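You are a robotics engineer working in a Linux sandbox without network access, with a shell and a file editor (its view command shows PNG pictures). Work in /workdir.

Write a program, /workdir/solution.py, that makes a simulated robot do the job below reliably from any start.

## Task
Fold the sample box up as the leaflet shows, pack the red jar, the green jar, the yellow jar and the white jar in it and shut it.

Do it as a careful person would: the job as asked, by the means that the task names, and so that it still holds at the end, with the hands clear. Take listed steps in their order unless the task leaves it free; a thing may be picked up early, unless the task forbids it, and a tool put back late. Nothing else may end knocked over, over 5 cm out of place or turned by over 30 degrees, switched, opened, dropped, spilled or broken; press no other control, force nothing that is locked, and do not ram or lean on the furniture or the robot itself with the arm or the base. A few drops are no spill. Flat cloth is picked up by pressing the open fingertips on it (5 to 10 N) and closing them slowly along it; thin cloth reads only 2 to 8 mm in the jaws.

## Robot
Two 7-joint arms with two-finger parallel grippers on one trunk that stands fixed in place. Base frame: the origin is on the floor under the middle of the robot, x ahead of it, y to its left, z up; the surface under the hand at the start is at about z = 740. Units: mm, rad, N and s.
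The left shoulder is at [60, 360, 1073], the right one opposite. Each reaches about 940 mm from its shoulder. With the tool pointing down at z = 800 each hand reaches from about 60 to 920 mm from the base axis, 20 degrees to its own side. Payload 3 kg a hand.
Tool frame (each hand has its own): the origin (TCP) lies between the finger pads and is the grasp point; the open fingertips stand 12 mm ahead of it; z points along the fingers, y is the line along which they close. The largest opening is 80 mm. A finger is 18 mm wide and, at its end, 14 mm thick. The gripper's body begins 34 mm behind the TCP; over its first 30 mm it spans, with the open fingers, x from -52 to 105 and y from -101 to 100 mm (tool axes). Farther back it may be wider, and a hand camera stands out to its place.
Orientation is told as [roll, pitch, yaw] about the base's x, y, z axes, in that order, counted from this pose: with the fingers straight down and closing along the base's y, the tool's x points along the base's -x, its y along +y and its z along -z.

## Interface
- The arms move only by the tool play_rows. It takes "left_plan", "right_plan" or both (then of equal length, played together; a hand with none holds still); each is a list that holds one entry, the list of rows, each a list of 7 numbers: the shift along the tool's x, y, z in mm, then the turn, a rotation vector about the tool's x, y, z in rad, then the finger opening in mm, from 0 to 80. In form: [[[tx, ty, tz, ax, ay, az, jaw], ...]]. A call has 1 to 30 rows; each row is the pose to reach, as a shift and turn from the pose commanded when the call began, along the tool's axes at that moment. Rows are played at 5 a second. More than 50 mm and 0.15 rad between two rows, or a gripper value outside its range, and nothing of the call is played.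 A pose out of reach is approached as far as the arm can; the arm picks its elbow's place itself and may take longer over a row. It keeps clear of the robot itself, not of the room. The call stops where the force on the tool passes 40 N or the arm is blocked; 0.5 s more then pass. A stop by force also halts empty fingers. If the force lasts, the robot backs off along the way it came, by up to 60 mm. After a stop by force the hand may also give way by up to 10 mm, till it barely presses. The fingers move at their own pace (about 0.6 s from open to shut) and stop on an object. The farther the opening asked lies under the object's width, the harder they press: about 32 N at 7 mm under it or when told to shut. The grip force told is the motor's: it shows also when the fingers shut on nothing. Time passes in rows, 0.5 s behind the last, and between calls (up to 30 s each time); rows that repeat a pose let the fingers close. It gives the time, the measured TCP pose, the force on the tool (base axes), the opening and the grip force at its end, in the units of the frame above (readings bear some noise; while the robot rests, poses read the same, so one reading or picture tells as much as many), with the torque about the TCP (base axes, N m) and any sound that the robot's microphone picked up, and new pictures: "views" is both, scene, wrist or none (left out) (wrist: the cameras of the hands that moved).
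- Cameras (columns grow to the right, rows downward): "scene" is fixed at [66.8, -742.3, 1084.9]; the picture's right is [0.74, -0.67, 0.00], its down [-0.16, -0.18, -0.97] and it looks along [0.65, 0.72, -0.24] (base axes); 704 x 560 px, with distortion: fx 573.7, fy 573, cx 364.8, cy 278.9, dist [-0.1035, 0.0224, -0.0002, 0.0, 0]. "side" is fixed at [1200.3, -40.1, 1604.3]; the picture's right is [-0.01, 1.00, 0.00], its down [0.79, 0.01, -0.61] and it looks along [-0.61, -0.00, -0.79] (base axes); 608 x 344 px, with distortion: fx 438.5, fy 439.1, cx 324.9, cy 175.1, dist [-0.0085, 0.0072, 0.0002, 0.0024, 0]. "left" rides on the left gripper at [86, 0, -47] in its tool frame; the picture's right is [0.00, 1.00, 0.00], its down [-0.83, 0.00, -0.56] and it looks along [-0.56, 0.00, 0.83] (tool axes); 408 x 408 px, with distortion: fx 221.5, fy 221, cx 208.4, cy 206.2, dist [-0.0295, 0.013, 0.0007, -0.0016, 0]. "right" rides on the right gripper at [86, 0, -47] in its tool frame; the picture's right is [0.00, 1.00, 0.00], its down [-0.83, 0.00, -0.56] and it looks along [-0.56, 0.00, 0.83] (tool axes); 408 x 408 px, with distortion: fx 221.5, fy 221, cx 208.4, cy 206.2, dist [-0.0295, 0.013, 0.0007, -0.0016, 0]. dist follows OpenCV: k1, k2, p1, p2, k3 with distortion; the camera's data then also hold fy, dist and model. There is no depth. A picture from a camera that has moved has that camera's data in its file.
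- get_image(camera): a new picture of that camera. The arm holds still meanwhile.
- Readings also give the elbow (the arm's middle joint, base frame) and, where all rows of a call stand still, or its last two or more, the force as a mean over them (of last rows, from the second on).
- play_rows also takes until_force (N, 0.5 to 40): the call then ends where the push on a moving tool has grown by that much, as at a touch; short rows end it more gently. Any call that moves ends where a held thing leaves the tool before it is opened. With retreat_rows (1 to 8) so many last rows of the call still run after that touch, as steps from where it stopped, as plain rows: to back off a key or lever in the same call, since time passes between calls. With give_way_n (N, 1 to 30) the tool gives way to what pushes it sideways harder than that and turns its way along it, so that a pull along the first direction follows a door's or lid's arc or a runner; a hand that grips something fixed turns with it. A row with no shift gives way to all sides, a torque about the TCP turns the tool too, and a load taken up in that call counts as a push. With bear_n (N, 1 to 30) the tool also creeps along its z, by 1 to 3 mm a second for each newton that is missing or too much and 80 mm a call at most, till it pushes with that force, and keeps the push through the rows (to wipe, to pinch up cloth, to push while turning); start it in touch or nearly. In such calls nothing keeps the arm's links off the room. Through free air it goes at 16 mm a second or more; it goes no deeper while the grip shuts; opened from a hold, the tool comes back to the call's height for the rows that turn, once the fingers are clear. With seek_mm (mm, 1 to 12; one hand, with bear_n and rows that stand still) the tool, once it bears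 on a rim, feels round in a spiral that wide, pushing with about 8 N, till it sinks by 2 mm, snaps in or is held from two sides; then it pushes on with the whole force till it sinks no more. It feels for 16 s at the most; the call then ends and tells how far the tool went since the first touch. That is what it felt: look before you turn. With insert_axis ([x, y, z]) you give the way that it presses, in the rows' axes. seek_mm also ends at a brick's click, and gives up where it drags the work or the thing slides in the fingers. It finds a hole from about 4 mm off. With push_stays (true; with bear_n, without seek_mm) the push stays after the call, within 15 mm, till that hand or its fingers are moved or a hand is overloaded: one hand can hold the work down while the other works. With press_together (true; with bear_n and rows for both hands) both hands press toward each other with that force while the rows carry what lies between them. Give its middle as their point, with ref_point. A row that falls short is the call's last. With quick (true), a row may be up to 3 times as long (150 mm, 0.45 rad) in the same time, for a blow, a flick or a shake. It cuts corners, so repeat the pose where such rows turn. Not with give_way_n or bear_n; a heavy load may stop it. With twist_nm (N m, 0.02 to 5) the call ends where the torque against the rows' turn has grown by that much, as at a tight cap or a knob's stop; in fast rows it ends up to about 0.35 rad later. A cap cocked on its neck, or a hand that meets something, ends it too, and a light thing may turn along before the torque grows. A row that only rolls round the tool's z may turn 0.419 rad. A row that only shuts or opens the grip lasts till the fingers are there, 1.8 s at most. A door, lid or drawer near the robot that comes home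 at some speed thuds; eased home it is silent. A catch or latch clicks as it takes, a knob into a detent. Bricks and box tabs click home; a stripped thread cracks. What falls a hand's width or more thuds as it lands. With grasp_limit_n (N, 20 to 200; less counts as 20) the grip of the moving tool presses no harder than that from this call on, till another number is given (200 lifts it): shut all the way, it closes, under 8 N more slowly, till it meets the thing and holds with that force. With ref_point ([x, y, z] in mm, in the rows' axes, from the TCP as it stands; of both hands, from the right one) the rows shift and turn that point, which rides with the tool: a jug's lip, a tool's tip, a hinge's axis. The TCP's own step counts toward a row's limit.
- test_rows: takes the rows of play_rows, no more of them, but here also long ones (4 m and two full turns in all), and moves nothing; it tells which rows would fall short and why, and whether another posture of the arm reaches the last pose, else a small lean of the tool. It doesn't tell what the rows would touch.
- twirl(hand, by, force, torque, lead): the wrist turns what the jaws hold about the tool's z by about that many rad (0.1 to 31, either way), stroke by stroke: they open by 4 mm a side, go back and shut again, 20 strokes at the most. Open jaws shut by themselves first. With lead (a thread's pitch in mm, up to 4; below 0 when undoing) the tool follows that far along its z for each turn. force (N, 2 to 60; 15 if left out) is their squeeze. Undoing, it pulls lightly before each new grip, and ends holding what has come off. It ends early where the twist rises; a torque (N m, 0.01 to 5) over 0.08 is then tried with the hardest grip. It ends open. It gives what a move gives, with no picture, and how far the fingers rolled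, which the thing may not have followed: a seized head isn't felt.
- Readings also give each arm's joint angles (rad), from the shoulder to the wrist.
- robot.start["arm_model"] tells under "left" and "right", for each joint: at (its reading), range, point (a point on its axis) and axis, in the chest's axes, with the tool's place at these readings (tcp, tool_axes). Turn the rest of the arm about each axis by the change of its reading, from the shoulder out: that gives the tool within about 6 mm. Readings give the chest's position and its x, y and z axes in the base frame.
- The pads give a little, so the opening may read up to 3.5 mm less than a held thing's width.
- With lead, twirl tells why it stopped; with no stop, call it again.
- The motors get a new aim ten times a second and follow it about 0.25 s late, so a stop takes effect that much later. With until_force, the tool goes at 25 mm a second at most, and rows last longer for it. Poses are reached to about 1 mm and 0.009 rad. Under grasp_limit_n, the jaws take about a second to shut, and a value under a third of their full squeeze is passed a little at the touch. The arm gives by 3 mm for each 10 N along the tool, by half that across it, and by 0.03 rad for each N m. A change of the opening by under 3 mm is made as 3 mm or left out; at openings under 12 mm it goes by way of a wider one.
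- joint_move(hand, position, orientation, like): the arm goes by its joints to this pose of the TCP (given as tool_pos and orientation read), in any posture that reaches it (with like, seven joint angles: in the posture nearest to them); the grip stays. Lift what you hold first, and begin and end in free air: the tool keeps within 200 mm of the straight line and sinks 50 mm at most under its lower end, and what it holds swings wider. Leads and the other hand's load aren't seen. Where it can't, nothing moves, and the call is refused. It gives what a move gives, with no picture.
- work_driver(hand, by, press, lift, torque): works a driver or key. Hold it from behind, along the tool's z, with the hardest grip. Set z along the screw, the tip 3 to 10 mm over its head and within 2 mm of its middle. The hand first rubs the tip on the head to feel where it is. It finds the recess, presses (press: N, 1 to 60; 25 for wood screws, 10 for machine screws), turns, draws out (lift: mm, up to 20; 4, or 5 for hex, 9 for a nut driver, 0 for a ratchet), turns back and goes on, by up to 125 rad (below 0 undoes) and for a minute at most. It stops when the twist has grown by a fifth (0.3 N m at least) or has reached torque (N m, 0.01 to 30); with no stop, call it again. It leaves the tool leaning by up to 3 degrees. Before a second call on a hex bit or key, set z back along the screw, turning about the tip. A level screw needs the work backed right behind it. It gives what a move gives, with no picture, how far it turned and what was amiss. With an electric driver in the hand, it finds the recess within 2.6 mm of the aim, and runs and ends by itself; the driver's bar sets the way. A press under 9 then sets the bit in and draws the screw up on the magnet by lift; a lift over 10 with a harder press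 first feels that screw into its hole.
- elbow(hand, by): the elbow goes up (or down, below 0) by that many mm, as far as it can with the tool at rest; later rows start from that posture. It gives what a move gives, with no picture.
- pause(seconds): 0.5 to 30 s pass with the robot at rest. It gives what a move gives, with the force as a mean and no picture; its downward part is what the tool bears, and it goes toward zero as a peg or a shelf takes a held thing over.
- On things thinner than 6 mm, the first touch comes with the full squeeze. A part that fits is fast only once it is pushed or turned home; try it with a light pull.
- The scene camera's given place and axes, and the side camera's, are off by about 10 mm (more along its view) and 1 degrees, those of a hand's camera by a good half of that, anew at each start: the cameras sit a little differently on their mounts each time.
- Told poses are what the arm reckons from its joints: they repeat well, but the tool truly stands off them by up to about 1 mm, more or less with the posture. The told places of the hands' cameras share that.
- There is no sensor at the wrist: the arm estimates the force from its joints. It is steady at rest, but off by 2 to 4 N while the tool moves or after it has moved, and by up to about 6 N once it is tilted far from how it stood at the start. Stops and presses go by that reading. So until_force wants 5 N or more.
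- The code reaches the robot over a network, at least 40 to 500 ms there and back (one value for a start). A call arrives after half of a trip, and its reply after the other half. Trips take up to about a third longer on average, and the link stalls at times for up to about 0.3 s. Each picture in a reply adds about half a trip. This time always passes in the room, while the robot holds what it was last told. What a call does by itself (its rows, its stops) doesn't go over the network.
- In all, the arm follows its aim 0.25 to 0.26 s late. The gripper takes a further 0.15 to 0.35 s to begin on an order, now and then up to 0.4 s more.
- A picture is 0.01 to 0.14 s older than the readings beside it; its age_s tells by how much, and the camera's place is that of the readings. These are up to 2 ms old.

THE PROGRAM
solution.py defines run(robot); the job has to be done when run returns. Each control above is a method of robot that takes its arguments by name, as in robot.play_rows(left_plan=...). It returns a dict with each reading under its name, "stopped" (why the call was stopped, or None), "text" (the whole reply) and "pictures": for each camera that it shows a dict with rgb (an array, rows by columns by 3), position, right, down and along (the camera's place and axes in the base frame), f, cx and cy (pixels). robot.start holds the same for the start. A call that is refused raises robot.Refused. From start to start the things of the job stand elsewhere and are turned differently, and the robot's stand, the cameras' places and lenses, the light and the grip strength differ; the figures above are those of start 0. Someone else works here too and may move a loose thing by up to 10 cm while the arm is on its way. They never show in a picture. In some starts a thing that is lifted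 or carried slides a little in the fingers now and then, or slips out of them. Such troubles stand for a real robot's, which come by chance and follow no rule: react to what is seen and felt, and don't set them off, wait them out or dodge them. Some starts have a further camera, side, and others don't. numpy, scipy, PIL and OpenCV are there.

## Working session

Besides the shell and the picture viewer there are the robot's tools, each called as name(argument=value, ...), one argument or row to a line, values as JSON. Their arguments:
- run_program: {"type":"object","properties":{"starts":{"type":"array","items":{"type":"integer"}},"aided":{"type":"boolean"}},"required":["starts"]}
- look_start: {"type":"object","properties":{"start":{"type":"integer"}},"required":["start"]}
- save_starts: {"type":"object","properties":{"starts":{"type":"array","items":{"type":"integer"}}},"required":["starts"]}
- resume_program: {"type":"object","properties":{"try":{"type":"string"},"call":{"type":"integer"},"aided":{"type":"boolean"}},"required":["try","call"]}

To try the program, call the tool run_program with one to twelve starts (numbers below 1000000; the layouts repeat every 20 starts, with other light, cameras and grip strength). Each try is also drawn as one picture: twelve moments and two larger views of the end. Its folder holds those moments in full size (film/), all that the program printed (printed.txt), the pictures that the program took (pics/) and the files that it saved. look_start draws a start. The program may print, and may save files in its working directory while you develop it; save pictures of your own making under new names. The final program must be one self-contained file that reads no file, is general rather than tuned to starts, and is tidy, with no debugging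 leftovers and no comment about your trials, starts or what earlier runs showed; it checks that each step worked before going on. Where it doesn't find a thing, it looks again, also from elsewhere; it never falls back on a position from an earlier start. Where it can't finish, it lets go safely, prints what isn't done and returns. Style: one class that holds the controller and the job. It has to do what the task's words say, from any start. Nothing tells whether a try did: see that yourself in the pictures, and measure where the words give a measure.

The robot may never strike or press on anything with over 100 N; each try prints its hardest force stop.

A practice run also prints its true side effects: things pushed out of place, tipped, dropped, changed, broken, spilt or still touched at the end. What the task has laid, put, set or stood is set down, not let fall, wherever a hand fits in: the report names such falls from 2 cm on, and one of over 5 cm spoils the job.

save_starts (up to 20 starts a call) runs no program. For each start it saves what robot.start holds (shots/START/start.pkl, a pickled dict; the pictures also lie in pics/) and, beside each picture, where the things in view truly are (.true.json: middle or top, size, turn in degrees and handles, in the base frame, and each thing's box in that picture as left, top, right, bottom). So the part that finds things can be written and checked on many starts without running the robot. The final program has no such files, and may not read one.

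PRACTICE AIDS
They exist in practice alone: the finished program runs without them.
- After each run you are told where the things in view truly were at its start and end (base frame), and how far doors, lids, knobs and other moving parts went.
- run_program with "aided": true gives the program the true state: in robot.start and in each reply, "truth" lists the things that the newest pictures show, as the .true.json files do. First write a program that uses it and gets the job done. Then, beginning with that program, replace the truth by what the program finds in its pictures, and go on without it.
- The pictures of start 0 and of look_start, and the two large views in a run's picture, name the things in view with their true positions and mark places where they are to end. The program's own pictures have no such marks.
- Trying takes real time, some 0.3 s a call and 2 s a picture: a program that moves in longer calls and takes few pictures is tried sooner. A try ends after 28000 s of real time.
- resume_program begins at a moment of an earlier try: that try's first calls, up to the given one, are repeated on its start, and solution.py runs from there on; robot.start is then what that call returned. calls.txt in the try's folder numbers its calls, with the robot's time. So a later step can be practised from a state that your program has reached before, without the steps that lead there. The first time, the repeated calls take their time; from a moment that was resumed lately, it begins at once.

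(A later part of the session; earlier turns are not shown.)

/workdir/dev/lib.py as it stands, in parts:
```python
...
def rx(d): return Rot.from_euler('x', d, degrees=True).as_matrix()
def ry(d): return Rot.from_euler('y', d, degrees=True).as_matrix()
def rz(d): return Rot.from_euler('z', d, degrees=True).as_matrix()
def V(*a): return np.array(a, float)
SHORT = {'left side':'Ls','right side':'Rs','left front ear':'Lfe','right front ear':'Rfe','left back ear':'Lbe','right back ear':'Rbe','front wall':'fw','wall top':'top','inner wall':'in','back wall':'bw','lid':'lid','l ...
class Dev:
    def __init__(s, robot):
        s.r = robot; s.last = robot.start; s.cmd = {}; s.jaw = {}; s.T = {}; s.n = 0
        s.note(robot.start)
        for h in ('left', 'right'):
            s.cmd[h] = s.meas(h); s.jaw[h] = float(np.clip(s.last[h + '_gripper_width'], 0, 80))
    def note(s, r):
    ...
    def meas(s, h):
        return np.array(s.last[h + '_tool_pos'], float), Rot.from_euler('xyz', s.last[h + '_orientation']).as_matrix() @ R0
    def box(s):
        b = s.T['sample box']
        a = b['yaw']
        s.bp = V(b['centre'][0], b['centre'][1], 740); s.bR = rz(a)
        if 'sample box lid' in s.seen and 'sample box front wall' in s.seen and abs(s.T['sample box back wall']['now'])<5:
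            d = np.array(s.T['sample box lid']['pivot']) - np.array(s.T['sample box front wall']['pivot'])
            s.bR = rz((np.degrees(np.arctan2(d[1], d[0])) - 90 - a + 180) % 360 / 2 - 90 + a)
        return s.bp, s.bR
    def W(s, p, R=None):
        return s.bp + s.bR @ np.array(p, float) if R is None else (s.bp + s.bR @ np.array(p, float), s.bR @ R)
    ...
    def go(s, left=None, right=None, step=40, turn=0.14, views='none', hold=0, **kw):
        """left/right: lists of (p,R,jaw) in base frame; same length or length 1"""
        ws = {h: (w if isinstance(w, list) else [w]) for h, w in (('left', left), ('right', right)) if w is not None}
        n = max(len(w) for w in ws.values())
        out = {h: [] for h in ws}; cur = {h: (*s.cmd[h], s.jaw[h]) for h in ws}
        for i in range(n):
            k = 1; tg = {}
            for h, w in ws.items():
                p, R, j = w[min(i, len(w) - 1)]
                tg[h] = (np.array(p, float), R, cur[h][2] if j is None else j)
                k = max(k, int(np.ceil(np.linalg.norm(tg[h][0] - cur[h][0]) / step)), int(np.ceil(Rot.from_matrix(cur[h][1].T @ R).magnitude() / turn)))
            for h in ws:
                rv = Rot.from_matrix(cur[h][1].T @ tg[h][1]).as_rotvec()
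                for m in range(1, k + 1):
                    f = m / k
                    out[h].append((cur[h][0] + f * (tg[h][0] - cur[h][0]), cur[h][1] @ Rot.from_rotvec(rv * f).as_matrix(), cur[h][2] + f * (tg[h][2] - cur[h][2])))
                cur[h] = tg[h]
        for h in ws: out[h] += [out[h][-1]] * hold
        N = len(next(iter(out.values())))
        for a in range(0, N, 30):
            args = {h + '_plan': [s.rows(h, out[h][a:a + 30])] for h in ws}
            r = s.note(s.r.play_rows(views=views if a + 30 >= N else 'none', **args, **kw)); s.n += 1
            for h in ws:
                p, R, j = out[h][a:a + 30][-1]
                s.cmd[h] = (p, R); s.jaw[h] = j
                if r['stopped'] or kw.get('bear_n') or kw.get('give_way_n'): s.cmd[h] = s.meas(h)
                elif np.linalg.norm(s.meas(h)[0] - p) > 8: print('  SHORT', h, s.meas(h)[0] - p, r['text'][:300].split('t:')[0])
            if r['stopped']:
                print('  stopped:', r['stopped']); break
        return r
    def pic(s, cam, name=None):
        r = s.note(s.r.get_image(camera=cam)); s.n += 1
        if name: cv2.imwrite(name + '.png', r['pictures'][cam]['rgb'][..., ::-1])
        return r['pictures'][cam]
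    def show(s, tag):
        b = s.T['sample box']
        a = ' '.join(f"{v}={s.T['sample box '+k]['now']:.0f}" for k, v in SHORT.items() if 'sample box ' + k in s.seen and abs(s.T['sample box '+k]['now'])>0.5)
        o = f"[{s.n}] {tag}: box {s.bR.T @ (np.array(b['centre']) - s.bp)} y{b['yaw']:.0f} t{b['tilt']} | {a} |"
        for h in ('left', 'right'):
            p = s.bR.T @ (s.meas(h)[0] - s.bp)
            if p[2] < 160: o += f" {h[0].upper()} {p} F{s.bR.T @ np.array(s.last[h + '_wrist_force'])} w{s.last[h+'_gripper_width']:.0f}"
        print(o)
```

View /tmp/m.png

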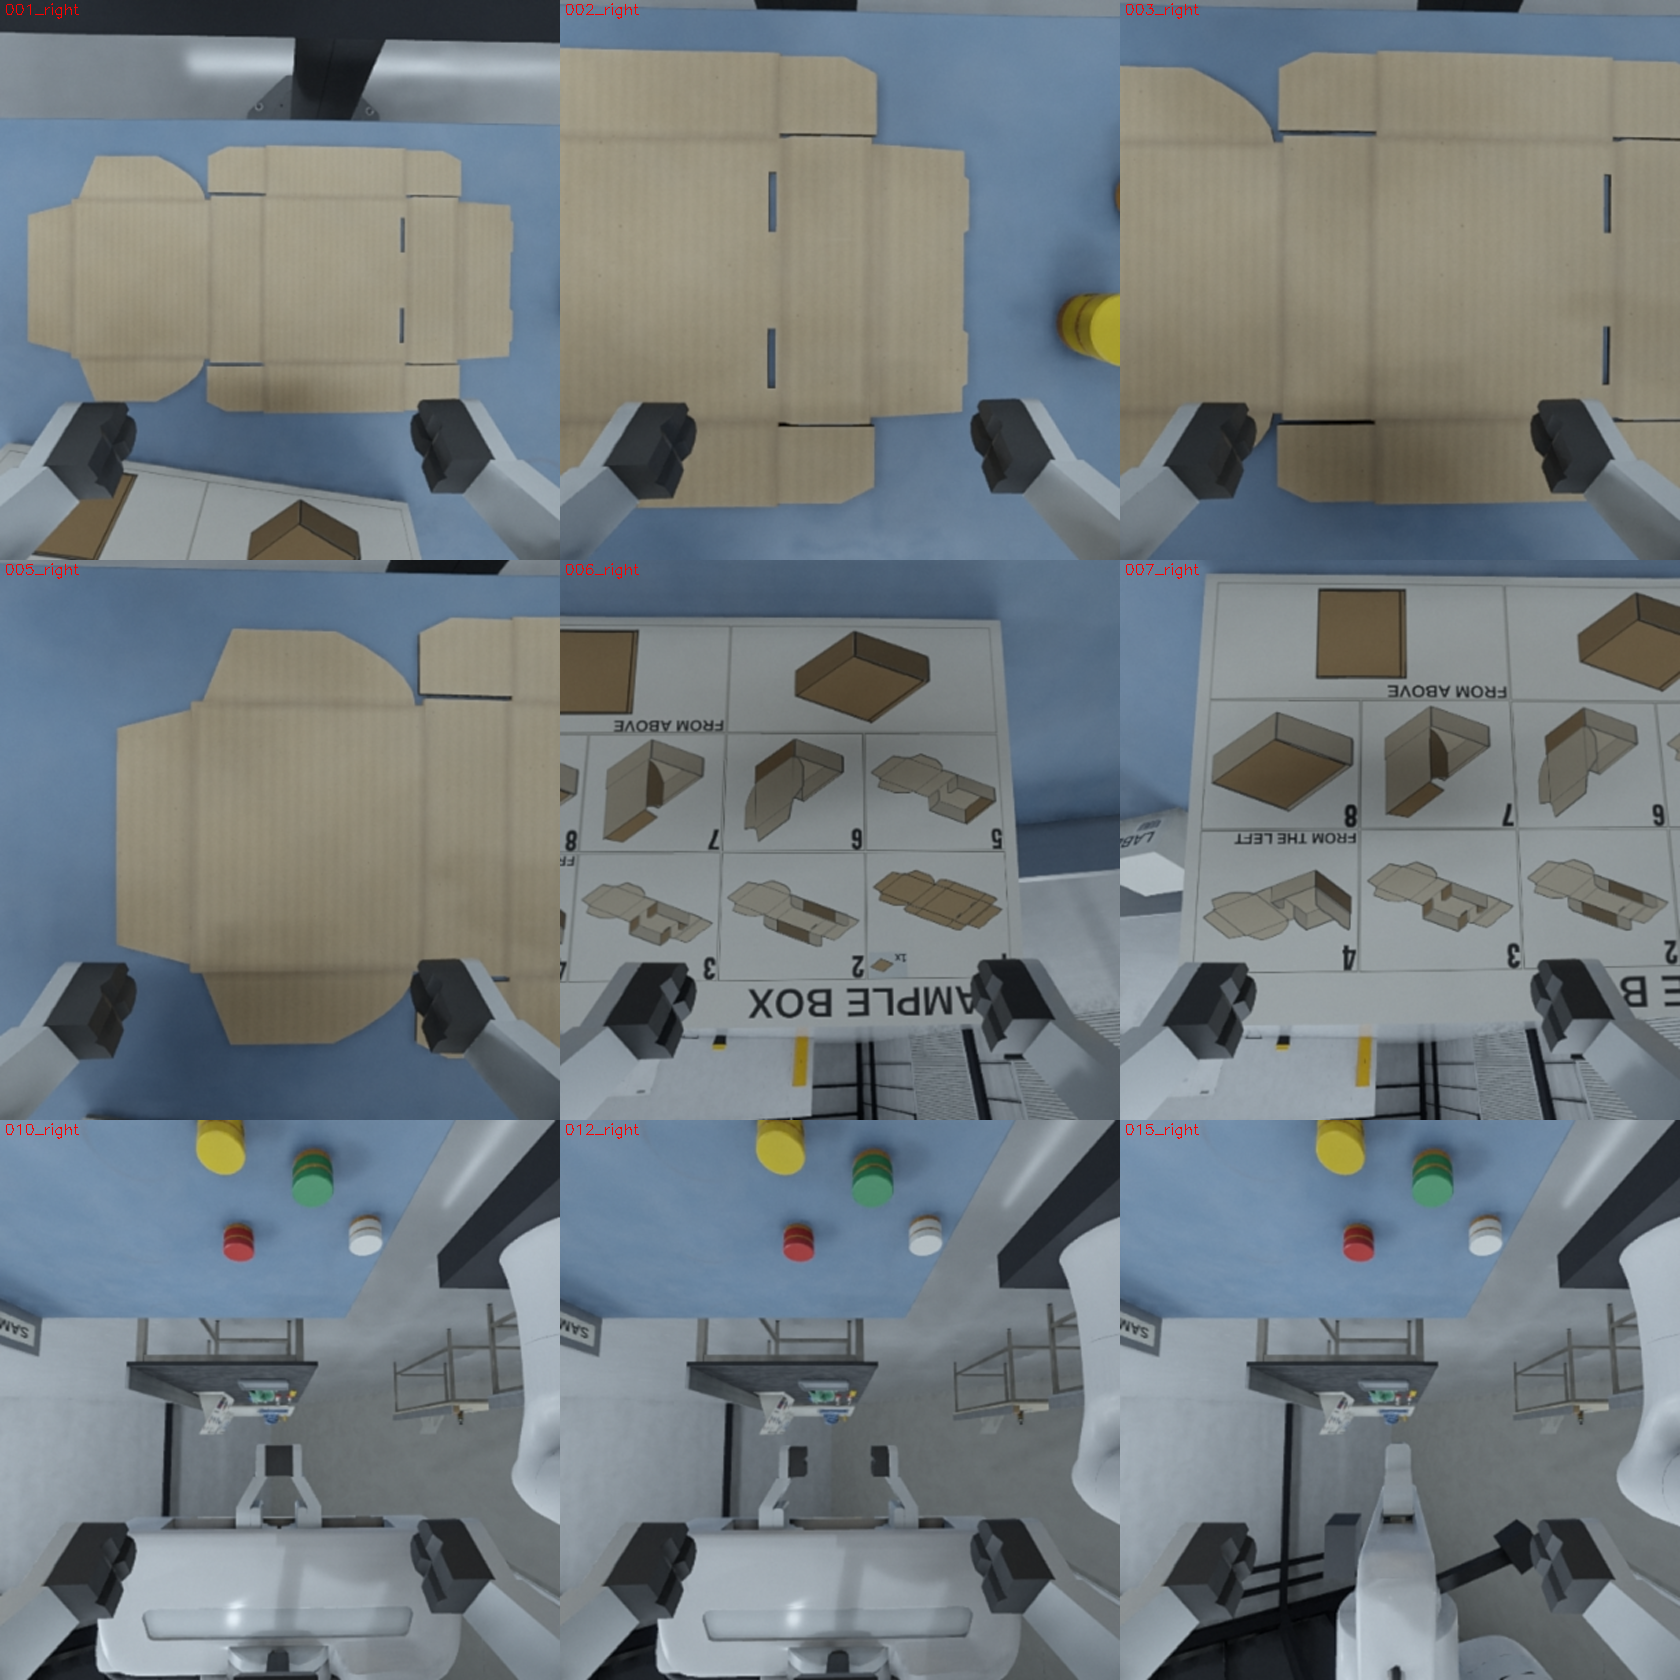

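```bash
cd /workdir; cat > dev/vis.py <<'E'
import cv2,json,numpy as np
def load(f):
    c=json.load(open(f[:-4]+'.json')); c['rgb']=cv2.imread(f)[...,::-1].copy()
    for k in ('position','right','down','along','dist'): c[k]=np.array(c[k],float)
    return c
def proj(c,P):
    q=(P-c['position'])@np.stack([c['right'],c['down'],c['along']],1)
    x,y=q[...,0]/q[...,2],q[...,1]/q[...,2]; k1,k2,p1,p2,k3=c['dist']; r=x*x+y*y; g=1+k1*r+k2*r*r+k3*r**3
    return np.stack([c['f']*(x*g+2*p1*x*y+p2*(r+2*x*x))+c['cx'],c['fy']*(y*g+p1*(r+2*y*y)+2*p2*x*y)+c['cy']],-1)
def rect(c,o,u,v,ur,vr,res):
    U,Vv=np.meshgrid(np.arange(*ur,res),np.arange(*vr,res))
    uv=proj(c,np.array(o,float)+U[...,None]*np.array(u,float)+Vv[...,None]*np.array(v,float)).astype(np.float32)
    return cv2.remap(c['rgb'],uv[...,0],uv[...,1],cv2.INTER_CUBIC)
def grid(im,ur,vr,res,st=20):
    im=im.copy()
    for u in range(int(np.ceil(ur[0]/st))*st,int(ur[1]),st):
        x=int((u-ur[0])/res); im[::3,x]=(255,0,0); cv2.putText(im,str(u),(x+1,10),0,0.33,(255,255,0),1)
    for v in range(int(np.ceil(vr[0]/st))*st,int(vr[1]),st):
        y=int((v-vr[0])/res); im[y,::3]=(255,0,0); cv2.putText(im,str(v),(1,y-1),0,0.33,(255,255,0),1)
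    return im
E
cat > /tmp/a.py <<'E'
import sys; sys.path.insert(0,'/workdir/dev')
from vis import *
P='runs/002_start2/pics/'
ims=[]
for f,o,u in [('010_right',(450,170,1020),(1,0,0)),('015_right',(450,220,1020),(1,0,0))]:
    c=load(P+f+'.png'); ur=(-120,120); vr=(-140,30)
    ims.append(grid(rect(c,o,u,(0,0,-1),ur,vr,0.3),ur,vr,0.3,10))
cv2.imwrite('/tmp/m.png',np.hstack(ims)[...,::-1])
E
python3 /tmp/a.py
```

```text
(no output)
```

View /tmp/m.png

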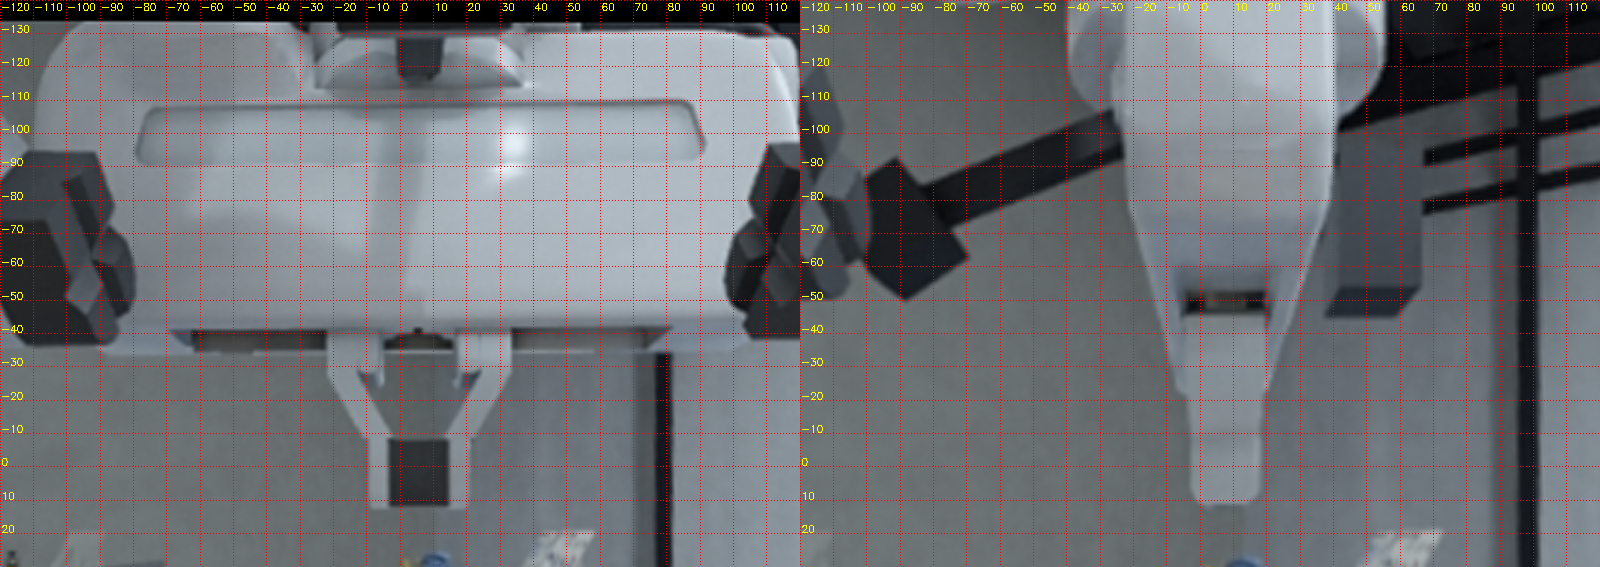

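```bash
cd /workdir; cat >> dev/lib.py <<'E'
D = np.diag([1., -1., -1.])
def tip(d, P, R, off=(0,0,12), jaw=None):
    """pose that puts the tool point off at box point P"""
    p, Rw = d.W(V(*P) - R @ V(*off), R)
    return (p, Rw, jaw)
def low(R, jaw=0):
    """lowest fingertip corner in tool axes"""
    c = [V(a*9, b*(jaw/2+14), 12) for a in (-1,1) for b in (-1,1)]
    z = np.array([(R@k)[2] for k in c]); return np.mean([k for k,zz in zip(c,z) if zz < z.min()+0.3], 0)
E
cat > dev/e2.py <<'E'
def run(robot):
    d = Dev(robot); d.box()
    RL = rx(15) @ rz(-90) @ D     # camera toward -Y, leaning to -Y
    RR = rz(90) @ D    # camera toward +Y; tool y = +X
    print(RL, RR)
    d.go(left=tip(d,(-50,-55,60),RL,low(RL),0), right=tip(d,(165,50,60),RR,jaw=0))
    d.go(left=tip(d,(-50,-55,10),RL,low(RL),0), right=tip(d,(165,50,8),RR,jaw=0))
    d.show('above')
    d.go(right=tip(d,(165,50,-5),RR), until_force=5, step=2); d.show('touch R')
    d.go(right=tip(d,(165,50,5),RR), step=2); d.show('up R')
    d.go(left=tip(d,(-50,-55,-5),RL,low(RL)), until_force=8, step=2); d.show('touch L')
    d.go(left=tip(d,(-50,-55,-1),RL,low(RL)), step=2); d.show('press L')
    o=(0,-14,12)
    d.go(right=tip(d,(146,50,0.5),RR,o), step=4); d.show('R low')
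    for x in (142,140,139,138):
        d.go(right=tip(d,(x,50,0.5),RR,o), step=4); d.show(f'R {x}')
    d.pic('side'); 
    for a in (5,10,20,30,45,60,75):
        t=np.radians(a)
        d.go(right=tip(d,(86.5+52*np.cos(t),50,0.5+53*np.sin(t)),RR,o), step=3); d.show(f'arc {a}')
    d.pic('side'); 
    d.go(right=tip(d,(170,50,60),RR,o), step=10); d.show('away')
    d.pic('side');d.show('away')
E
cat dev/lib.py dev/e2.py > solution.py
```

```text
(no output)
```

run_program(
  starts=[2],
  aided=true,
)

```text
start 2: the program ran to its end; ended at 28 s after 22 calls; force stops 1, the hardest at 40 N; side effects: sample box is still touched; picture: runs/003_start2/film.png
truly, at the start (base frame, mm): sample box middle [470.0, -57.0, 741.0], turned 180.0 degrees; red jar middle [502.0, 350.0, 755.0], turned -162.0 degrees; sample box inside top [470.0, -58.0, 743.0], turned 180.0 degrees; green jar middle [417.0, 248.0, 755.0], turned 177.0 degrees; yellow jar middle [497.0, 210.0, 755.0], turned -104.0 degrees; white jar middle [342.0, 332.0, 755.0], turned 156.0 degrees; box leaflet middle [766.0, -203.0, 873.0], turned -100.0 degrees; sample box left side middle [583.0, -57.0, 741.0], turned to -0.0 degrees (shut 90.0, open 0.0); sample box left front ear middle [584.0, 45.0, 741.0], turned to -0.0 degrees (shut 90.0, open 0.0); sample box left back ear middle [582.0, -160.0, 741.0], turned to 0.0 degrees (shut 90.0, open 0.0); sample box front wall middle [471.0, 47.0, 741.0], turned to -0.0 degrees (shut 90.0, open 0.0); sample box back wall middle [469.0, -160.0, 741.0], turned to -0.0 degrees (shut 90.0, open 0.0); sample box wall top middle [471.0, 76.0, 741.0], turned to -0.0 degrees (shut 90.0, open 0.0); sample box inner wall middle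 [471.0, 106.0, 741.0], turned to -0.0 degrees (shut 90.0, open 0.0); sample box left lid wing middle [571.0, -262.0, 741.0], turned to 0.0 degrees (shut 90.0, open 0.0); sample box lid middle [469.0, -258.0, 741.0], turned to 0.0 degrees (shut 90.0, open 0.0)
truly, at the end (base frame, mm): sample box middle [472.0, -57.0, 741.0], turned 180.0 degrees; red jar middle [502.0, 350.0, 755.0], turned -162.0 degrees; sample box inside top [472.0, -59.0, 743.0], turned 180.0 degrees; green jar middle [417.0, 248.0, 755.0], turned 177.0 degrees; yellow jar middle [497.0, 210.0, 755.0], turned -104.0 degrees; white jar middle [342.0, 332.0, 755.0], turned 156.0 degrees; sample box front wall middle [473.0, 46.0, 742.0], turned to 0.0 degrees (shut 90.0, open 0.0); sample box left side middle [585.0, -58.0, 742.0], turned to 0.0 degrees (shut 90.0, open 0.0); sample box left front ear middle [586.0, 45.0, 742.0], turned to 0.0 degrees (shut 90.0, open 0.0); sample box wall top middle [473.0, 76.0, 742.0], turned to -0.0 degrees (shut 90.0, open 0.0); sample box right side middle [359.0, -56.0, 742.0], turned to 0.2 degrees (shut 90.0, open 0.0); sample box right back ear middle [359.0, -159.0, 742.0], turned to 0.0 degrees (shut 90.0, open 0.0); sample box inner wall middle [473.0, 105.0, 742.0], turned to -0.0 degrees (shut 90.0, open 0.0); sample box back wall middle [472.0, -160.0, 741.0], turned to -0.0 degrees (shut 90.0, open 0.0); sample box left back ear middle [585.0, -161.0, 742.0], turned to 0.0 degrees (shut 90.0, open 0.0); sample box right front ear middle [360.0, 46.0, 742.0], turned to 0.0 degrees (shut 90.0, open 0.0)
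truly, parts that move: sample box left side turns from 90 (shut) to 0 (open) degrees: -0 at the start, -0 to -0 on the way, 0 at the end; sample box left front ear turns from 90 (shut) to 0 (open) degrees: -0 at the start, -0 to -0 on the way, 0 at the end; sample box left back ear turns from 90 (shut) to 0 (open) degrees: 0 at the start, 0 to 0 on the way, 0 at the end; sample box front wall turns from 90 (shut) to 0 (open) degrees: -0 at the start, -0 to -0 on the way, 0 at the end; sample box back wall turns from 90 (shut) to 0 (open) degrees: -0 at the start, -0 to -0 on the way, -0 at the end; sample box wall top turns from 90 (shut) to 0 (open) degrees: -0 at the start, -0 to -0 on the way, -0 at the end; sample box inner wall turns from 90 (shut) to 0 (open) degrees: -0 at the start, -0 to -0 on the way, -0 at the end; sample box left lid wing turns from 90 (shut) to 0 (open) degrees: 0 at the start, 0 to 0 on the way, 0 at the end
 12.5] F[1.3 0.1 0.6] w0
[4] up R: box [0. 0. 1.] y180 t0 |  | L [-50.2 -49.8  24.6] F[-0.   1.4 -1. ] w0 R [165.   49.4  17.3] F[ 3.7 -1.   0.2] w0
  stopped: stopped in row 7 (left hand): the force on the tool changed by as much as was asked; the commanded pose now lies on the row's line, as far along as the tool got
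[5] touch L: box [0. 0. 2.] y180 t0 |  | L [-50.6 -49.7  17.6] F[1.7 0.2 1.3] w0 R [165.   49.5  17.2] F[ 3.9 -0.8  0.2] w0
[6] press L: box [0. 0. 1.] y180 t0 |  | L [-50.6 -49.6  17.3] F[ 3.2 -2.4 11.7] w0 R [165.2  49.5  17.3] F[ 3.8 -0.8  0.2] w0
  stopped: stopped in row 2 (right hand): the force on the tool passed its limit at 40 N (the readings are from after the stop); the commanded pose is now the measured one
[7] R low: box [0. 0. 1.] y180 t0 |  | L [-50.5 -49.5  17.5] F[1.9 0.1 2.4] w0 R [160.9  49.4  12.8] F[ 1.9 -1.8 -0.1] w0
[8] R 142: box [0. 0. 1.] y180 t0 |  | L [-50.7 -49.7  17.5] F[1.6 0.1 2.4] w0 R [156.3  49.9  12.7] F[ 2.1 -0.9  0.1] w0
[9] R 140: box [0. 0. 1.] y180 t0 |  | L [-50.7 -49.7  17.5] F[1.2 0.1 1.9] w0 R [154.4  50.   12.5] F[ 1.6 -2.3  0.8] w0
[10] R 139: box [0. 0. 1.] y180 t0 |  | L [-50.8 -49.7  17.5] F[1.1 0.  1.8] w0 R [153.5  49.8  12.5] F[ 1.9 -2.1  0.4] w0
[11] R 138: box [-1. -0.  1.] y180 t0 |  | L [-50.7 -49.7  17.5] F[ 1.1 -0.1  2.1] w0 R [152.3  50.3  12.6] F[ 2.4 -1.7  0.1] w0
[13] arc 5: box [-2. -0.  1.] y180 t0 |  | L [-50.6 -49.6  17.5] F[1.6 0.3 1.6] w0 R [152.3  50.4  17. ] F[ 1.4 -1.2 -1.1] w0
[14] arc 10: box [-2. -0.  1.] y180 t0 |  | L [-50.7 -49.7  17.5] F[1.2 0.4 1.5] w0 R [151.5  49.9  21. ] F[ 1.4 -1.3 -0.1] w0
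[15] arc 20: box [-2. -0.  1.] y180 t0 |  | L [-50.7 -49.7  17.5] F[1.2 0.1 1.9] w0 R [150.   50.5  30.1] F[0.7 0.4 0. ] w0
[16] arc 30: box [-2. -0.  1.] y180 t0 |  | L [-50.7 -49.6  17.5] F[ 1.1 -0.1  1.5] w0 R [146.   50.1  38.6] F[ 2.5 -1.  -1. ] w0
[17] arc 45: box [-2. -0.  1.] y180 t0 |  | L [-50.6 -49.6  17.5] F[1.5 0.1 1.8] w0 R [137.1  49.9  49.4] F[ 1.3 -1.5 -0.3] w0
[18] arc 60: box [-2. -0.  2.] y180 t0 |  | L [-50.7 -49.6  17.5] F[1.2 0.2 1.3] w0 R [126.6  49.7  57.8] F[ 2.1 -0.4 -0.6] w0
[19] arc 75: box [-2. -0.  1.] y180 t0 |  | L [-50.7 -49.7  17.5] F[1.6 0.2 1.8] w0 R [113.5  50.   63.5] F[ 1.7 -1.1  1.2] w0
[21] away: box [-2. -0.  1.] y180 t0 |  | L [-50.7 -49.7  17.5] F[0.9 0.4 1.1] w0 R [184.1  49.9  71.8] F[ 0.8 -0.1 -0.4] w0
[22] away: box [-2. -0.  1.] y180 t0 |  | L [-50.7 -49.7  17.5] F[0.9 0.4 1.1] w0 R [184.1  49.9  71.8] F[ 0.8 -0.1 -0.4] w0
```

```bash
cd /workdir; python3 - <<'E'
s=open('dev/lib.py').read()
s=s.replace("print('  stopped:', r['stopped']); break","log('  stopped:', r['stopped'][:90]); break").replace("print('  SHORT'","log('  SHORT'").replace("        print(o)","        log(o)")
s=s.replace("def V(*a)","def log(*a):\n    open('log.txt','a').write(' '.join(map(str,a))+'\\n')\ndef V(*a)")
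s=s.replace("""o += f" {h[0].upper()} {p} F{s.bR.T @ np.array(s.last[h + '_wrist_force'])} w{s.last[h+'_gripper_width']:.0f}\"""","""o += f" {h[0].upper()} {fm(p)} F{fm(s.bR.T @ np.array(s.last[h + '_wrist_force']),0)}" + (f" w{s.last[h+'_gripper_width']:.0f}" if s.last[h+'_gripper_width']>1 else '')""")
s=s.replace("box {s.bR.T @ (np.array(b['centre']) - s.bp)}","box {fm(s.bR.T @ (np.array(b['centre']) - s.bp),0)}")
s=s.replace("def V(*a)","def fm(v,n=1): return '('+','.join(f'{x+0:.{n}f}' for x in v)+')'\ndef V(*a)")
open('dev/lib.py','w').write(s)
E
cat > dev/e2.py <<'E'
def run(robot):
    d = Dev(robot); d.box()
    RL = rx(15) @ rz(-90) @ D     # camera toward -Y, leaning to -Y
    RR = rz(90) @ D    # camera toward +Y; tool y = +X
    d.go(left=tip(d,(-50,-55,60),RL,low(RL),0), right=tip(d,(165,50,60),RR,jaw=0))
    d.go(left=tip(d,(-50,-55,10),RL,low(RL),0), right=tip(d,(165,50,8),RR,jaw=0))
    d.go(left=tip(d,(-50,-55,-5),RL,low(RL)), until_force=6, step=2); d.show('touch L')
    d.go(left=tip(d,(-50,-55,-2),RL,low(RL)), step=1); d.show('press L')
    o=(0,-14,12)
    d.go(right=tip(d,(146,50,4),RR,o), step=4)
    d.go(right=tip(d,(146,50,1.5),RR,o), step=1); d.show('R low')
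    for x in (141,140,139,138):
        d.go(right=tip(d,(x,50,1.5),RR,o), step=2); d.show(f'R {x}')
    d.pic('side'); 
    for a in (5,10,20,30,45,60,75):
        t=np.radians(a)
        d.go(right=tip(d,(86.5+51.5*np.cos(t),50,1.5+53*np.sin(t)),RR,o), step=3); d.show(f'arc {a}')
    d.pic('side'); 
    d.go(right=tip(d,(170,50,60),RR,o), step=10); d.show('away')
    d.pic('side');d.show('away')
E
cat dev/lib.py dev/e2.py > solution.py
```

```text
(no output)
```

run_program(
  starts=[2],
  aided=true,
)

```text
start 2: the program ran to its end; ended at 27 s after 21 calls; force stops 0; side effects: sample box is still touched; picture: runs/004_start2/film.png
truly, at the start (base frame, mm): sample box middle [470.0, -57.0, 741.0], turned 180.0 degrees; red jar middle [502.0, 350.0, 755.0], turned -162.0 degrees; sample box inside top [470.0, -58.0, 743.0], turned 180.0 degrees; green jar middle [417.0, 248.0, 755.0], turned 177.0 degrees; yellow jar middle [497.0, 210.0, 755.0], turned -104.0 degrees; white jar middle [342.0, 332.0, 755.0], turned 156.0 degrees; box leaflet middle [766.0, -203.0, 873.0], turned -100.0 degrees; sample box left side middle [583.0, -57.0, 741.0], turned to -0.0 degrees (shut 90.0, open 0.0); sample box left front ear middle [584.0, 45.0, 741.0], turned to -0.0 degrees (shut 90.0, open 0.0); sample box left back ear middle [582.0, -160.0, 741.0], turned to 0.0 degrees (shut 90.0, open 0.0); sample box front wall middle [471.0, 47.0, 741.0], turned to -0.0 degrees (shut 90.0, open 0.0); sample box back wall middle [469.0, -160.0, 741.0], turned to -0.0 degrees (shut 90.0, open 0.0); sample box wall top middle [471.0, 76.0, 741.0], turned to -0.0 degrees (shut 90.0, open 0.0); sample box inner wall middle [471.0, 106.0, 741.0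], turned to -0.0 degrees (shut 90.0, open 0.0); sample box left lid wing middle [571.0, -262.0, 741.0], turned to 0.0 degrees (shut 90.0, open 0.0); sample box lid middle [469.0, -258.0, 741.0], turned to 0.0 degrees (shut 90.0, open 0.0)
truly, at the end (base frame, mm): sample box middle [471.0, -57.0, 741.0], turned 180.0 degrees; red jar middle [502.0, 350.0, 755.0], turned -162.0 degrees; sample box inside top [471.0, -59.0, 743.0], turned 180.0 degrees; green jar middle [417.0, 248.0, 755.0], turned 177.0 degrees; yellow jar middle [497.0, 210.0, 755.0], turned -104.0 degrees; white jar middle [342.0, 332.0, 755.0], turned 156.0 degrees; sample box front wall middle [471.0, 46.0, 741.0], turned to 0.0 degrees (shut 90.0, open 0.0); sample box left side middle [584.0, -58.0, 741.0], turned to 0.0 degrees (shut 90.0, open 0.0); sample box left front ear middle [584.0, 45.0, 741.0], turned to 0.0 degrees (shut 90.0, open 0.0); sample box wall top middle [471.0, 76.0, 742.0], turned to -0.0 degrees (shut 90.0, open 0.0); sample box right side middle [357.0, -56.0, 742.0], turned to 0.2 degrees (shut 90.0, open 0.0); sample box right back ear middle [357.0, -159.0, 742.0], turned to -0.0 degrees (shut 90.0, open 0.0); sample box inner wall middle [472.0, 106.0, 742.0], turned to -0.0 degrees (shut 90.0, open 0.0); sample box back wall middle [470.0, -160.0, 742.0], turned to 0.0 degrees (shut 90.0, open 0.0); sample box left back ear middle [583.0, -160.0, 742.0], turned to 0.0 degrees (shut 90.0, open 0.0); sample box right front ear middle [358.0, 46.0, 742.0], turned to 0.0 degrees (shut 90.0, open 0.0)
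truly, parts that move: sample box left side turns from 90 (shut) to 0 (open) degrees: -0 at the start, -0 to -0 on the way, 0 at the end; sample box left front ear turns from 90 (shut) to 0 (open) degrees: -0 at the start, -0 to -0 on the way, 0 at the end; sample box left back ear turns from 90 (shut) to 0 (open) degrees: 0 at the start, 0 to 0 on the way, 0 at the end; sample box front wall turns from 90 (shut) to 0 (open) degrees: -0 at the start, -0 to -0 on the way, 0 at the end; sample box back wall turns from 90 (shut) to 0 (open) degrees: -0 at the start, -0 to -0 on the way, 0 at the end; sample box wall top turns from 90 (shut) to 0 (open) degrees: -0 at the start, -0 to -0 on the way, -0 at the end; sample box inner wall turns from 90 (shut) to 0 (open) degrees: -0 at the start, -0 to -0 on the way, -0 at the end; sample box left lid wing turns from 90 (shut) to 0 (open) degrees: 0 at the start, 0 to 0 on the way, 0 at the end
```

```bash
cd /workdir; cat > dev/L <<'E'
#!/bin/bash
d=$(ls -d /workdir/runs/* | tail -1); echo $d; cat $d/log.txt $d/*/log.txt 2>/dev/null
E
chmod +x dev/L; dev/L; ls runs/*4_start2
```

```text
/workdir/runs/004_start2
  stopped: stopped in row 7 (left hand): the force on the tool changed by as much as was asked; the c
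[3] touch L: box (0,0,1) y180 t0 |  | L (-50.3,-49.5,17.6) F(1,2,0) R (165.0,50.3,19.9) F(2,-1,1)
[4] press L: box (0,0,1) y180 t0 |  | L (-50.4,-49.4,17.4) F(4,-0,11) R (165.2,50.3,20.0) F(2,-1,1)
[6] R low: box (0,0,1) y180 t0 |  | L (-50.5,-49.4,17.4) F(4,0,11) R (160.4,50.1,13.5) F(2,-1,1)
[7] R 141: box (0,0,1) y180 t0 |  | L (-50.5,-49.4,17.4) F(4,-0,11) R (154.9,50.2,13.3) F(1,-1,0)
[8] R 140: box (0,0,1) y180 t0 |  | L (-50.5,-49.4,17.4) F(3,0,11) R (153.9,50.5,13.6) F(1,-0,0)
[9] R 139: box (0,0,1) y180 t0 |  | L (-50.5,-49.4,17.4) F(4,0,11) R (153.2,49.9,13.5) F(1,-0,1)
[10] R 138: box (0,0,1) y180 t0 |  | L (-50.6,-49.3,17.4) F(3,0,11) R (152.5,49.9,13.4) F(2,1,1)
[12] arc 5: box (0,0,1) y180 t0 |  | L (-50.6,-49.3,17.4) F(4,0,12) R (152.1,49.8,18.2) F(3,0,0)
[13] arc 10: box (0,0,1) y180 t0 |  | L (-50.6,-49.3,17.4) F(3,0,12) R (151.4,50.3,22.8) F(1,-1,-1)
[14] arc 20: box (-1,-0,1) y180 t0 |  | L (-50.6,-49.3,17.4) F(1,1,12) R (148.7,50.4,31.8) F(1,-1,0)
[15] arc 30: box (-1,-0,1) y180 t0 |  | L (-50.6,-49.3,17.4) F(1,1,12) R (145.5,49.7,40.3) F(3,-0,1)
[16] arc 45: box (-1,-0,1) y180 t0 |  | L (-50.6,-49.3,17.4) F(2,1,12) R (136.4,49.8,50.7) F(2,-2,-1)
[17] arc 60: box (-1,-0,1) y180 t0 |  | L (-50.6,-49.3,17.4) F(2,1,12) R (126.5,50.4,59.5) F(2,-1,0)
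[18] arc 75: box (-1,-0,1) y180 t0 |  | L (-50.6,-49.3,17.4) F(2,1,12) R (113.8,50.1,63.9) F(2,-0,-0)
[20] away: box (-1,-0,1) y180 t0 |  | L (-50.6,-49.3,17.4) F(1,1,12) R (183.6,49.8,72.1) F(1,-0,2)
[21] away: box (-1,-0,1) y180 t0 |  | L (-50.6,-49.3,17.4) F(1,1,12) R (183.6,49.8,72.1) F(1,-0,2)
calls.txt
film
film.png
log.txt
pics
printed.txt
solution.py
```

```bash
cd /workdir; cat > dev/e2.py <<'E'
def run(robot):
    d = Dev(robot); d.box()
    RL = rx(15) @ rz(-90) @ D     # camera toward -Y, leaning to -Y
    RR = rz(90) @ D    # camera toward +Y; tool y = +X
    d.go(left=tip(d,(-50,-55,60),RL,low(RL),0), right=tip(d,(165,50,60),RR,jaw=0))
    d.go(left=tip(d,(-50,-55,10),RL,low(RL),0), right=tip(d,(165,50,8),RR,jaw=0))
    d.go(left=tip(d,(-50,-55,-5),RL,low(RL)), until_force=6, step=2); d.show('touch L')
    d.go(left=tip(d,(-50,-55,-4),RL,low(RL)), step=1); d.show('press L')
    o=(0,-14,12)
    d.go(right=tip(d,(146,50,4),RR,o), step=4)
    d.go(right=tip(d,(146,50,1.),RR,o), step=1); d.show('R low')
    for x in (139,138,137,136,135):
        d.go(right=tip(d,(x,50,1.),RR,o), step=2); d.show(f'R {x}')
    d.pic('side'); 
    for a in (2,5,10,20,30,45,60,75):
        t=np.radians(a)
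        d.go(right=tip(d,(86.5+48.5*np.cos(t),50,1.+49*np.sin(t)),RR,o), step=3); d.show(f'arc {a}')
    d.pic('side'); 
    d.go(right=tip(d,(170,50,60),RR,o), step=10); d.show('away')
    d.pic('side');d.show('away')
E
cat dev/lib.py dev/e2.py > solution.py
```

```text
(no output)
```

run_program(
  starts=[2],
  aided=true,
)

```text
start 2: the program ran to its end; ended at 28 s after 23 calls; force stops 0; side effects: sample box is still touched; picture: runs/005_start2/film.png
truly, at the start (base frame, mm): sample box middle [470.0, -57.0, 741.0], turned 180.0 degrees; red jar middle [502.0, 350.0, 755.0], turned -162.0 degrees; sample box inside top [470.0, -58.0, 743.0], turned 180.0 degrees; green jar middle [417.0, 248.0, 755.0], turned 177.0 degrees; yellow jar middle [497.0, 210.0, 755.0], turned -104.0 degrees; white jar middle [342.0, 332.0, 755.0], turned 156.0 degrees; box leaflet middle [766.0, -203.0, 873.0], turned -100.0 degrees; sample box left side middle [583.0, -57.0, 741.0], turned to -0.0 degrees (shut 90.0, open 0.0); sample box left front ear middle [584.0, 45.0, 741.0], turned to -0.0 degrees (shut 90.0, open 0.0); sample box left back ear middle [582.0, -160.0, 741.0], turned to 0.0 degrees (shut 90.0, open 0.0); sample box front wall middle [471.0, 47.0, 741.0], turned to -0.0 degrees (shut 90.0, open 0.0); sample box back wall middle [469.0, -160.0, 741.0], turned to -0.0 degrees (shut 90.0, open 0.0); sample box wall top middle [471.0, 76.0, 741.0], turned to -0.0 degrees (shut 90.0, open 0.0); sample box inner wall middle [471.0, 106.0, 741.0], turned to -0.0 degrees (shut 90.0, open 0.0); sample box left lid wing middle [571.0, -262.0, 741.0], turned to 0.0 degrees (shut 90.0, open 0.0); sample box lid middle [469.0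, -258.0, 741.0], turned to 0.0 degrees (shut 90.0, open 0.0)
truly, at the end (base frame, mm): sample box middle [472.0, -58.0, 741.0], turned -180.0 degrees; red jar middle [502.0, 350.0, 755.0], turned -162.0 degrees; sample box inside top [472.0, -59.0, 743.0], turned -180.0 degrees; green jar middle [417.0, 248.0, 755.0], turned 177.0 degrees; yellow jar middle [497.0, 210.0, 755.0], turned -104.0 degrees; white jar middle [342.0, 332.0, 755.0], turned 156.0 degrees; sample box front wall middle [472.0, 46.0, 742.0], turned to 0.1 degrees (shut 90.0, open 0.0); sample box left side middle [586.0, -57.0, 742.0], turned to 0.2 degrees (shut 90.0, open 0.0); sample box left front ear middle [585.0, 46.0, 742.0], turned to 0.1 degrees (shut 90.0, open 0.0); sample box wall top middle [472.0, 76.0, 742.0], turned to -0.0 degrees (shut 90.0, open 0.0); sample box right side middle [359.0, -58.0, 742.0], turned to 0.0 degrees (shut 90.0, open 0.0); sample box right back ear middle [360.0, -161.0, 742.0], turned to 0.0 degrees (shut 90.0, open 0.0); sample box inner wall middle [472.0, 105.0, 742.0], turned to -0.0 degrees (shut 90.0, open 0.0); sample box back wall middle [473.0, -161.0, 742.0], turned to 0.1 degrees (shut 90.0, open 0.0); sample box left back ear middle [586.0, -160.0, 742.0], turned to 0.0 degrees (shut 90.0, open 0.0); sample box right front ear middle [359.0, 44.0, 742.0], turned to 0.0 degrees (shut 90.0, open 0.0)
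truly, parts that move: sample box left side turns from 90 (shut) to 0 (open) degrees: -0 at the start, -0 to 0.2 on the way, 0.2 at the end; sample box left front ear turns from 90 (shut) to 0 (open) degrees: -0 at the start, -0 to 0.1 on the way, 0.1 at the end; sample box left back ear turns from 90 (shut) to 0 (open) degrees: 0 at the start, 0 to 0 on the way, 0 at the end; sample box front wall turns from 90 (shut) to 0 (open) degrees: -0 at the start, -0 to 0.1 on the way, 0.1 at the end; sample box back wall turns from 90 (shut) to 0 (open) degrees: -0 at the start, -0 to 0.1 on the way, 0.1 at the end; sample box wall top turns from 90 (shut) to 0 (open) degrees: -0 at the start, -0 to -0 on the way, -0 at the end; sample box inner wall turns from 90 (shut) to 0 (open) degrees: -0 at the start, -0 to -0 on the way, -0 at the end; sample box left lid wing turns from 90 (shut) to 0 (open) degrees: 0 at the start, 0 to 0 on the way, 0 at the end
```

```bash
cd /workdir; dev/L
```

```text
/workdir/runs/005_start2
  stopped: stopped in row 7 (left hand): the force on the tool changed by as much as was asked; the c
[3] touch L: box (0,0,1) y180 t0 |  | L (-50.3,-49.5,17.6) F(1,2,0) R (165.0,50.3,19.9) F(2,-1,1)
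[4] press L: box (0,0,1) y180 t0 |  | L (-50.5,-49.3,17.3) F(4,-2,15) R (165.2,50.3,20.0) F(2,-1,1)
[6] R low: box (0,0,1) y180 t0 |  | L (-50.6,-49.3,17.3) F(4,-1,15) R (160.6,49.8,12.7) F(2,-1,0)
[7] R 139: box (0,0,1) y180 t0 |  | L (-50.6,-49.2,17.3) F(3,-2,15) R (153.5,50.4,13.3) F(2,-1,0)
[8] R 138: box (-1,-0,1) y180 t0 |  | L (-50.6,-49.3,17.4) F(3,2,14) R (152.8,50.2,13.3) F(2,-1,0)
[9] R 137: box (-1,-0,1) y180 t0 |  | L (-50.7,-49.2,17.4) F(2,1,14) R (152.0,50.2,13.3) F(4,-2,0)
[10] R 136: box (-1,-0,1) y180 t0 |  | L (-50.8,-49.2,17.4) F(2,2,14) R (151.7,50.3,13.3) F(7,0,2)
[11] R 135: box (-1,-0,1) y180 t0 |  | L (-51.1,-49.3,17.4) F(1,1,14) R (150.7,51.2,13.3) F(7,0,1)
[13] arc 2: box (-2,-0,1) y180 t0 |  | L (-51.2,-49.4,17.4) F(1,1,14) R (150.5,51.3,13.8) F(7,1,0)
[14] arc 5: box (-2,-0,1) y-180 t0 | Rs=3 | L (-51.3,-49.4,17.4) F(0,1,13) R (150.2,51.1,16.3) F(6,1,0)
[15] arc 10: box (-2,-0,1) y-180 t0 | Rs=8 | L (-51.5,-49.4,17.4) F(0,1,13) R (149.4,51.3,20.2) F(6,1,-1)
[16] arc 20: box (-2,1,1) y-180 t0 |  | L (-51.8,-49.4,17.3) F(-0,1,13) R (146.2,49.9,30.1) F(2,-0,0)
[17] arc 30: box (-2,1,1) y-180 t0 |  | L (-51.7,-49.4,17.3) F(0,1,14) R (142.4,49.8,37.6) F(1,-1,0)
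[18] arc 45: box (-2,1,1) y-180 t0 |  | L (-51.7,-49.4,17.3) F(-0,1,13) R (134.7,49.8,47.8) F(1,-1,-0)
[19] arc 60: box (-2,1,1) y-180 t0 |  | L (-51.7,-49.4,17.3) F(-0,1,13) R (124.6,49.8,55.2) F(3,-1,0)
[20] arc 75: box (-2,1,1) y-180 t0 |  | L (-51.7,-49.4,17.3) F(-0,1,13) R (113.1,49.9,59.7) F(3,-1,0)
[22] away: box (-2,1,1) y-180 t0 |  | L (-51.7,-49.4,17.3) F(-1,2,12) R (184.1,49.9,72.2) F(2,1,0)
[23] away: box (-2,1,1) y-180 t0 |  | L (-51.7,-49.4,17.3) F(-1,2,12) R (184.1,49.9,72.2) F(2,1,0)
```

```bash
cd /workdir; cat > dev/e3.py <<'E'
def run(robot):
    d = Dev(robot); d.box()
    RL = rx(15) @ rz(-90) @ D
    d.go(left=tip(d,(-50,-45,60),RL,low(RL),0), right=tip(d,(165,50,60),rz(90)@D,jaw=0))
    d.go(left=tip(d,(-50,-45,10),RL,low(RL),0))
    d.go(left=tip(d,(-50,-45,-5),RL,low(RL)), until_force=6, step=2)
    d.go(left=tip(d,(-50,-45,-6),RL,low(RL)), step=1); d.show('press L')
    d.pic('side')
    for name,RR,o,j in [('outer',rz(90)@D,(0,-14,12),0),('side',D,(-9,0,12),0),('pad',ry(2.5)@rz(90)@D,(0,40,12),80)]:
        Y=30
        x0=(d.bR.T@(V(*d.T['sample box right side']['pivot'])-d.bp))[0]
        log(name,x0)
        d.go(right=tip(d,(150,Y,40),RR,o,j))
        d.go(right=tip(d,(146,Y,6),RR,o,j), step=10)
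        z=1.5 if j else 0.8
        d.go(right=tip(d,(146,Y,z),RR,o), step=1)
        d.go(right=tip(d,(x0+40,Y,z),RR,o), step=1, until_force=6); d.show('touch')
        p,R=d.meas('right'); x=(d.bR.T@(p+R@V(*o)-d.bp))[0]; log(' x',x-x0)
        for a in (0,5,10,15,20,25,30,35,40):
            t=np.radians(a); r=53.5-0.1*a
            d.go(right=tip(d,(x-1.5-53.5+r*np.cos(t),Y,z+r*np.sin(t)),RR,o), step=2); d.show(f'arc {a}')
            if a>5 and d.T['sample box right side']['now']<2: break
        d.go(right=tip(d,(160,Y,45),RR,o), step=10); d.show('away')
        if d.T['sample box right side']['now']>2: break
E
cat dev/lib.py dev/e3.py > solution.py
```

```text
(no output)
```

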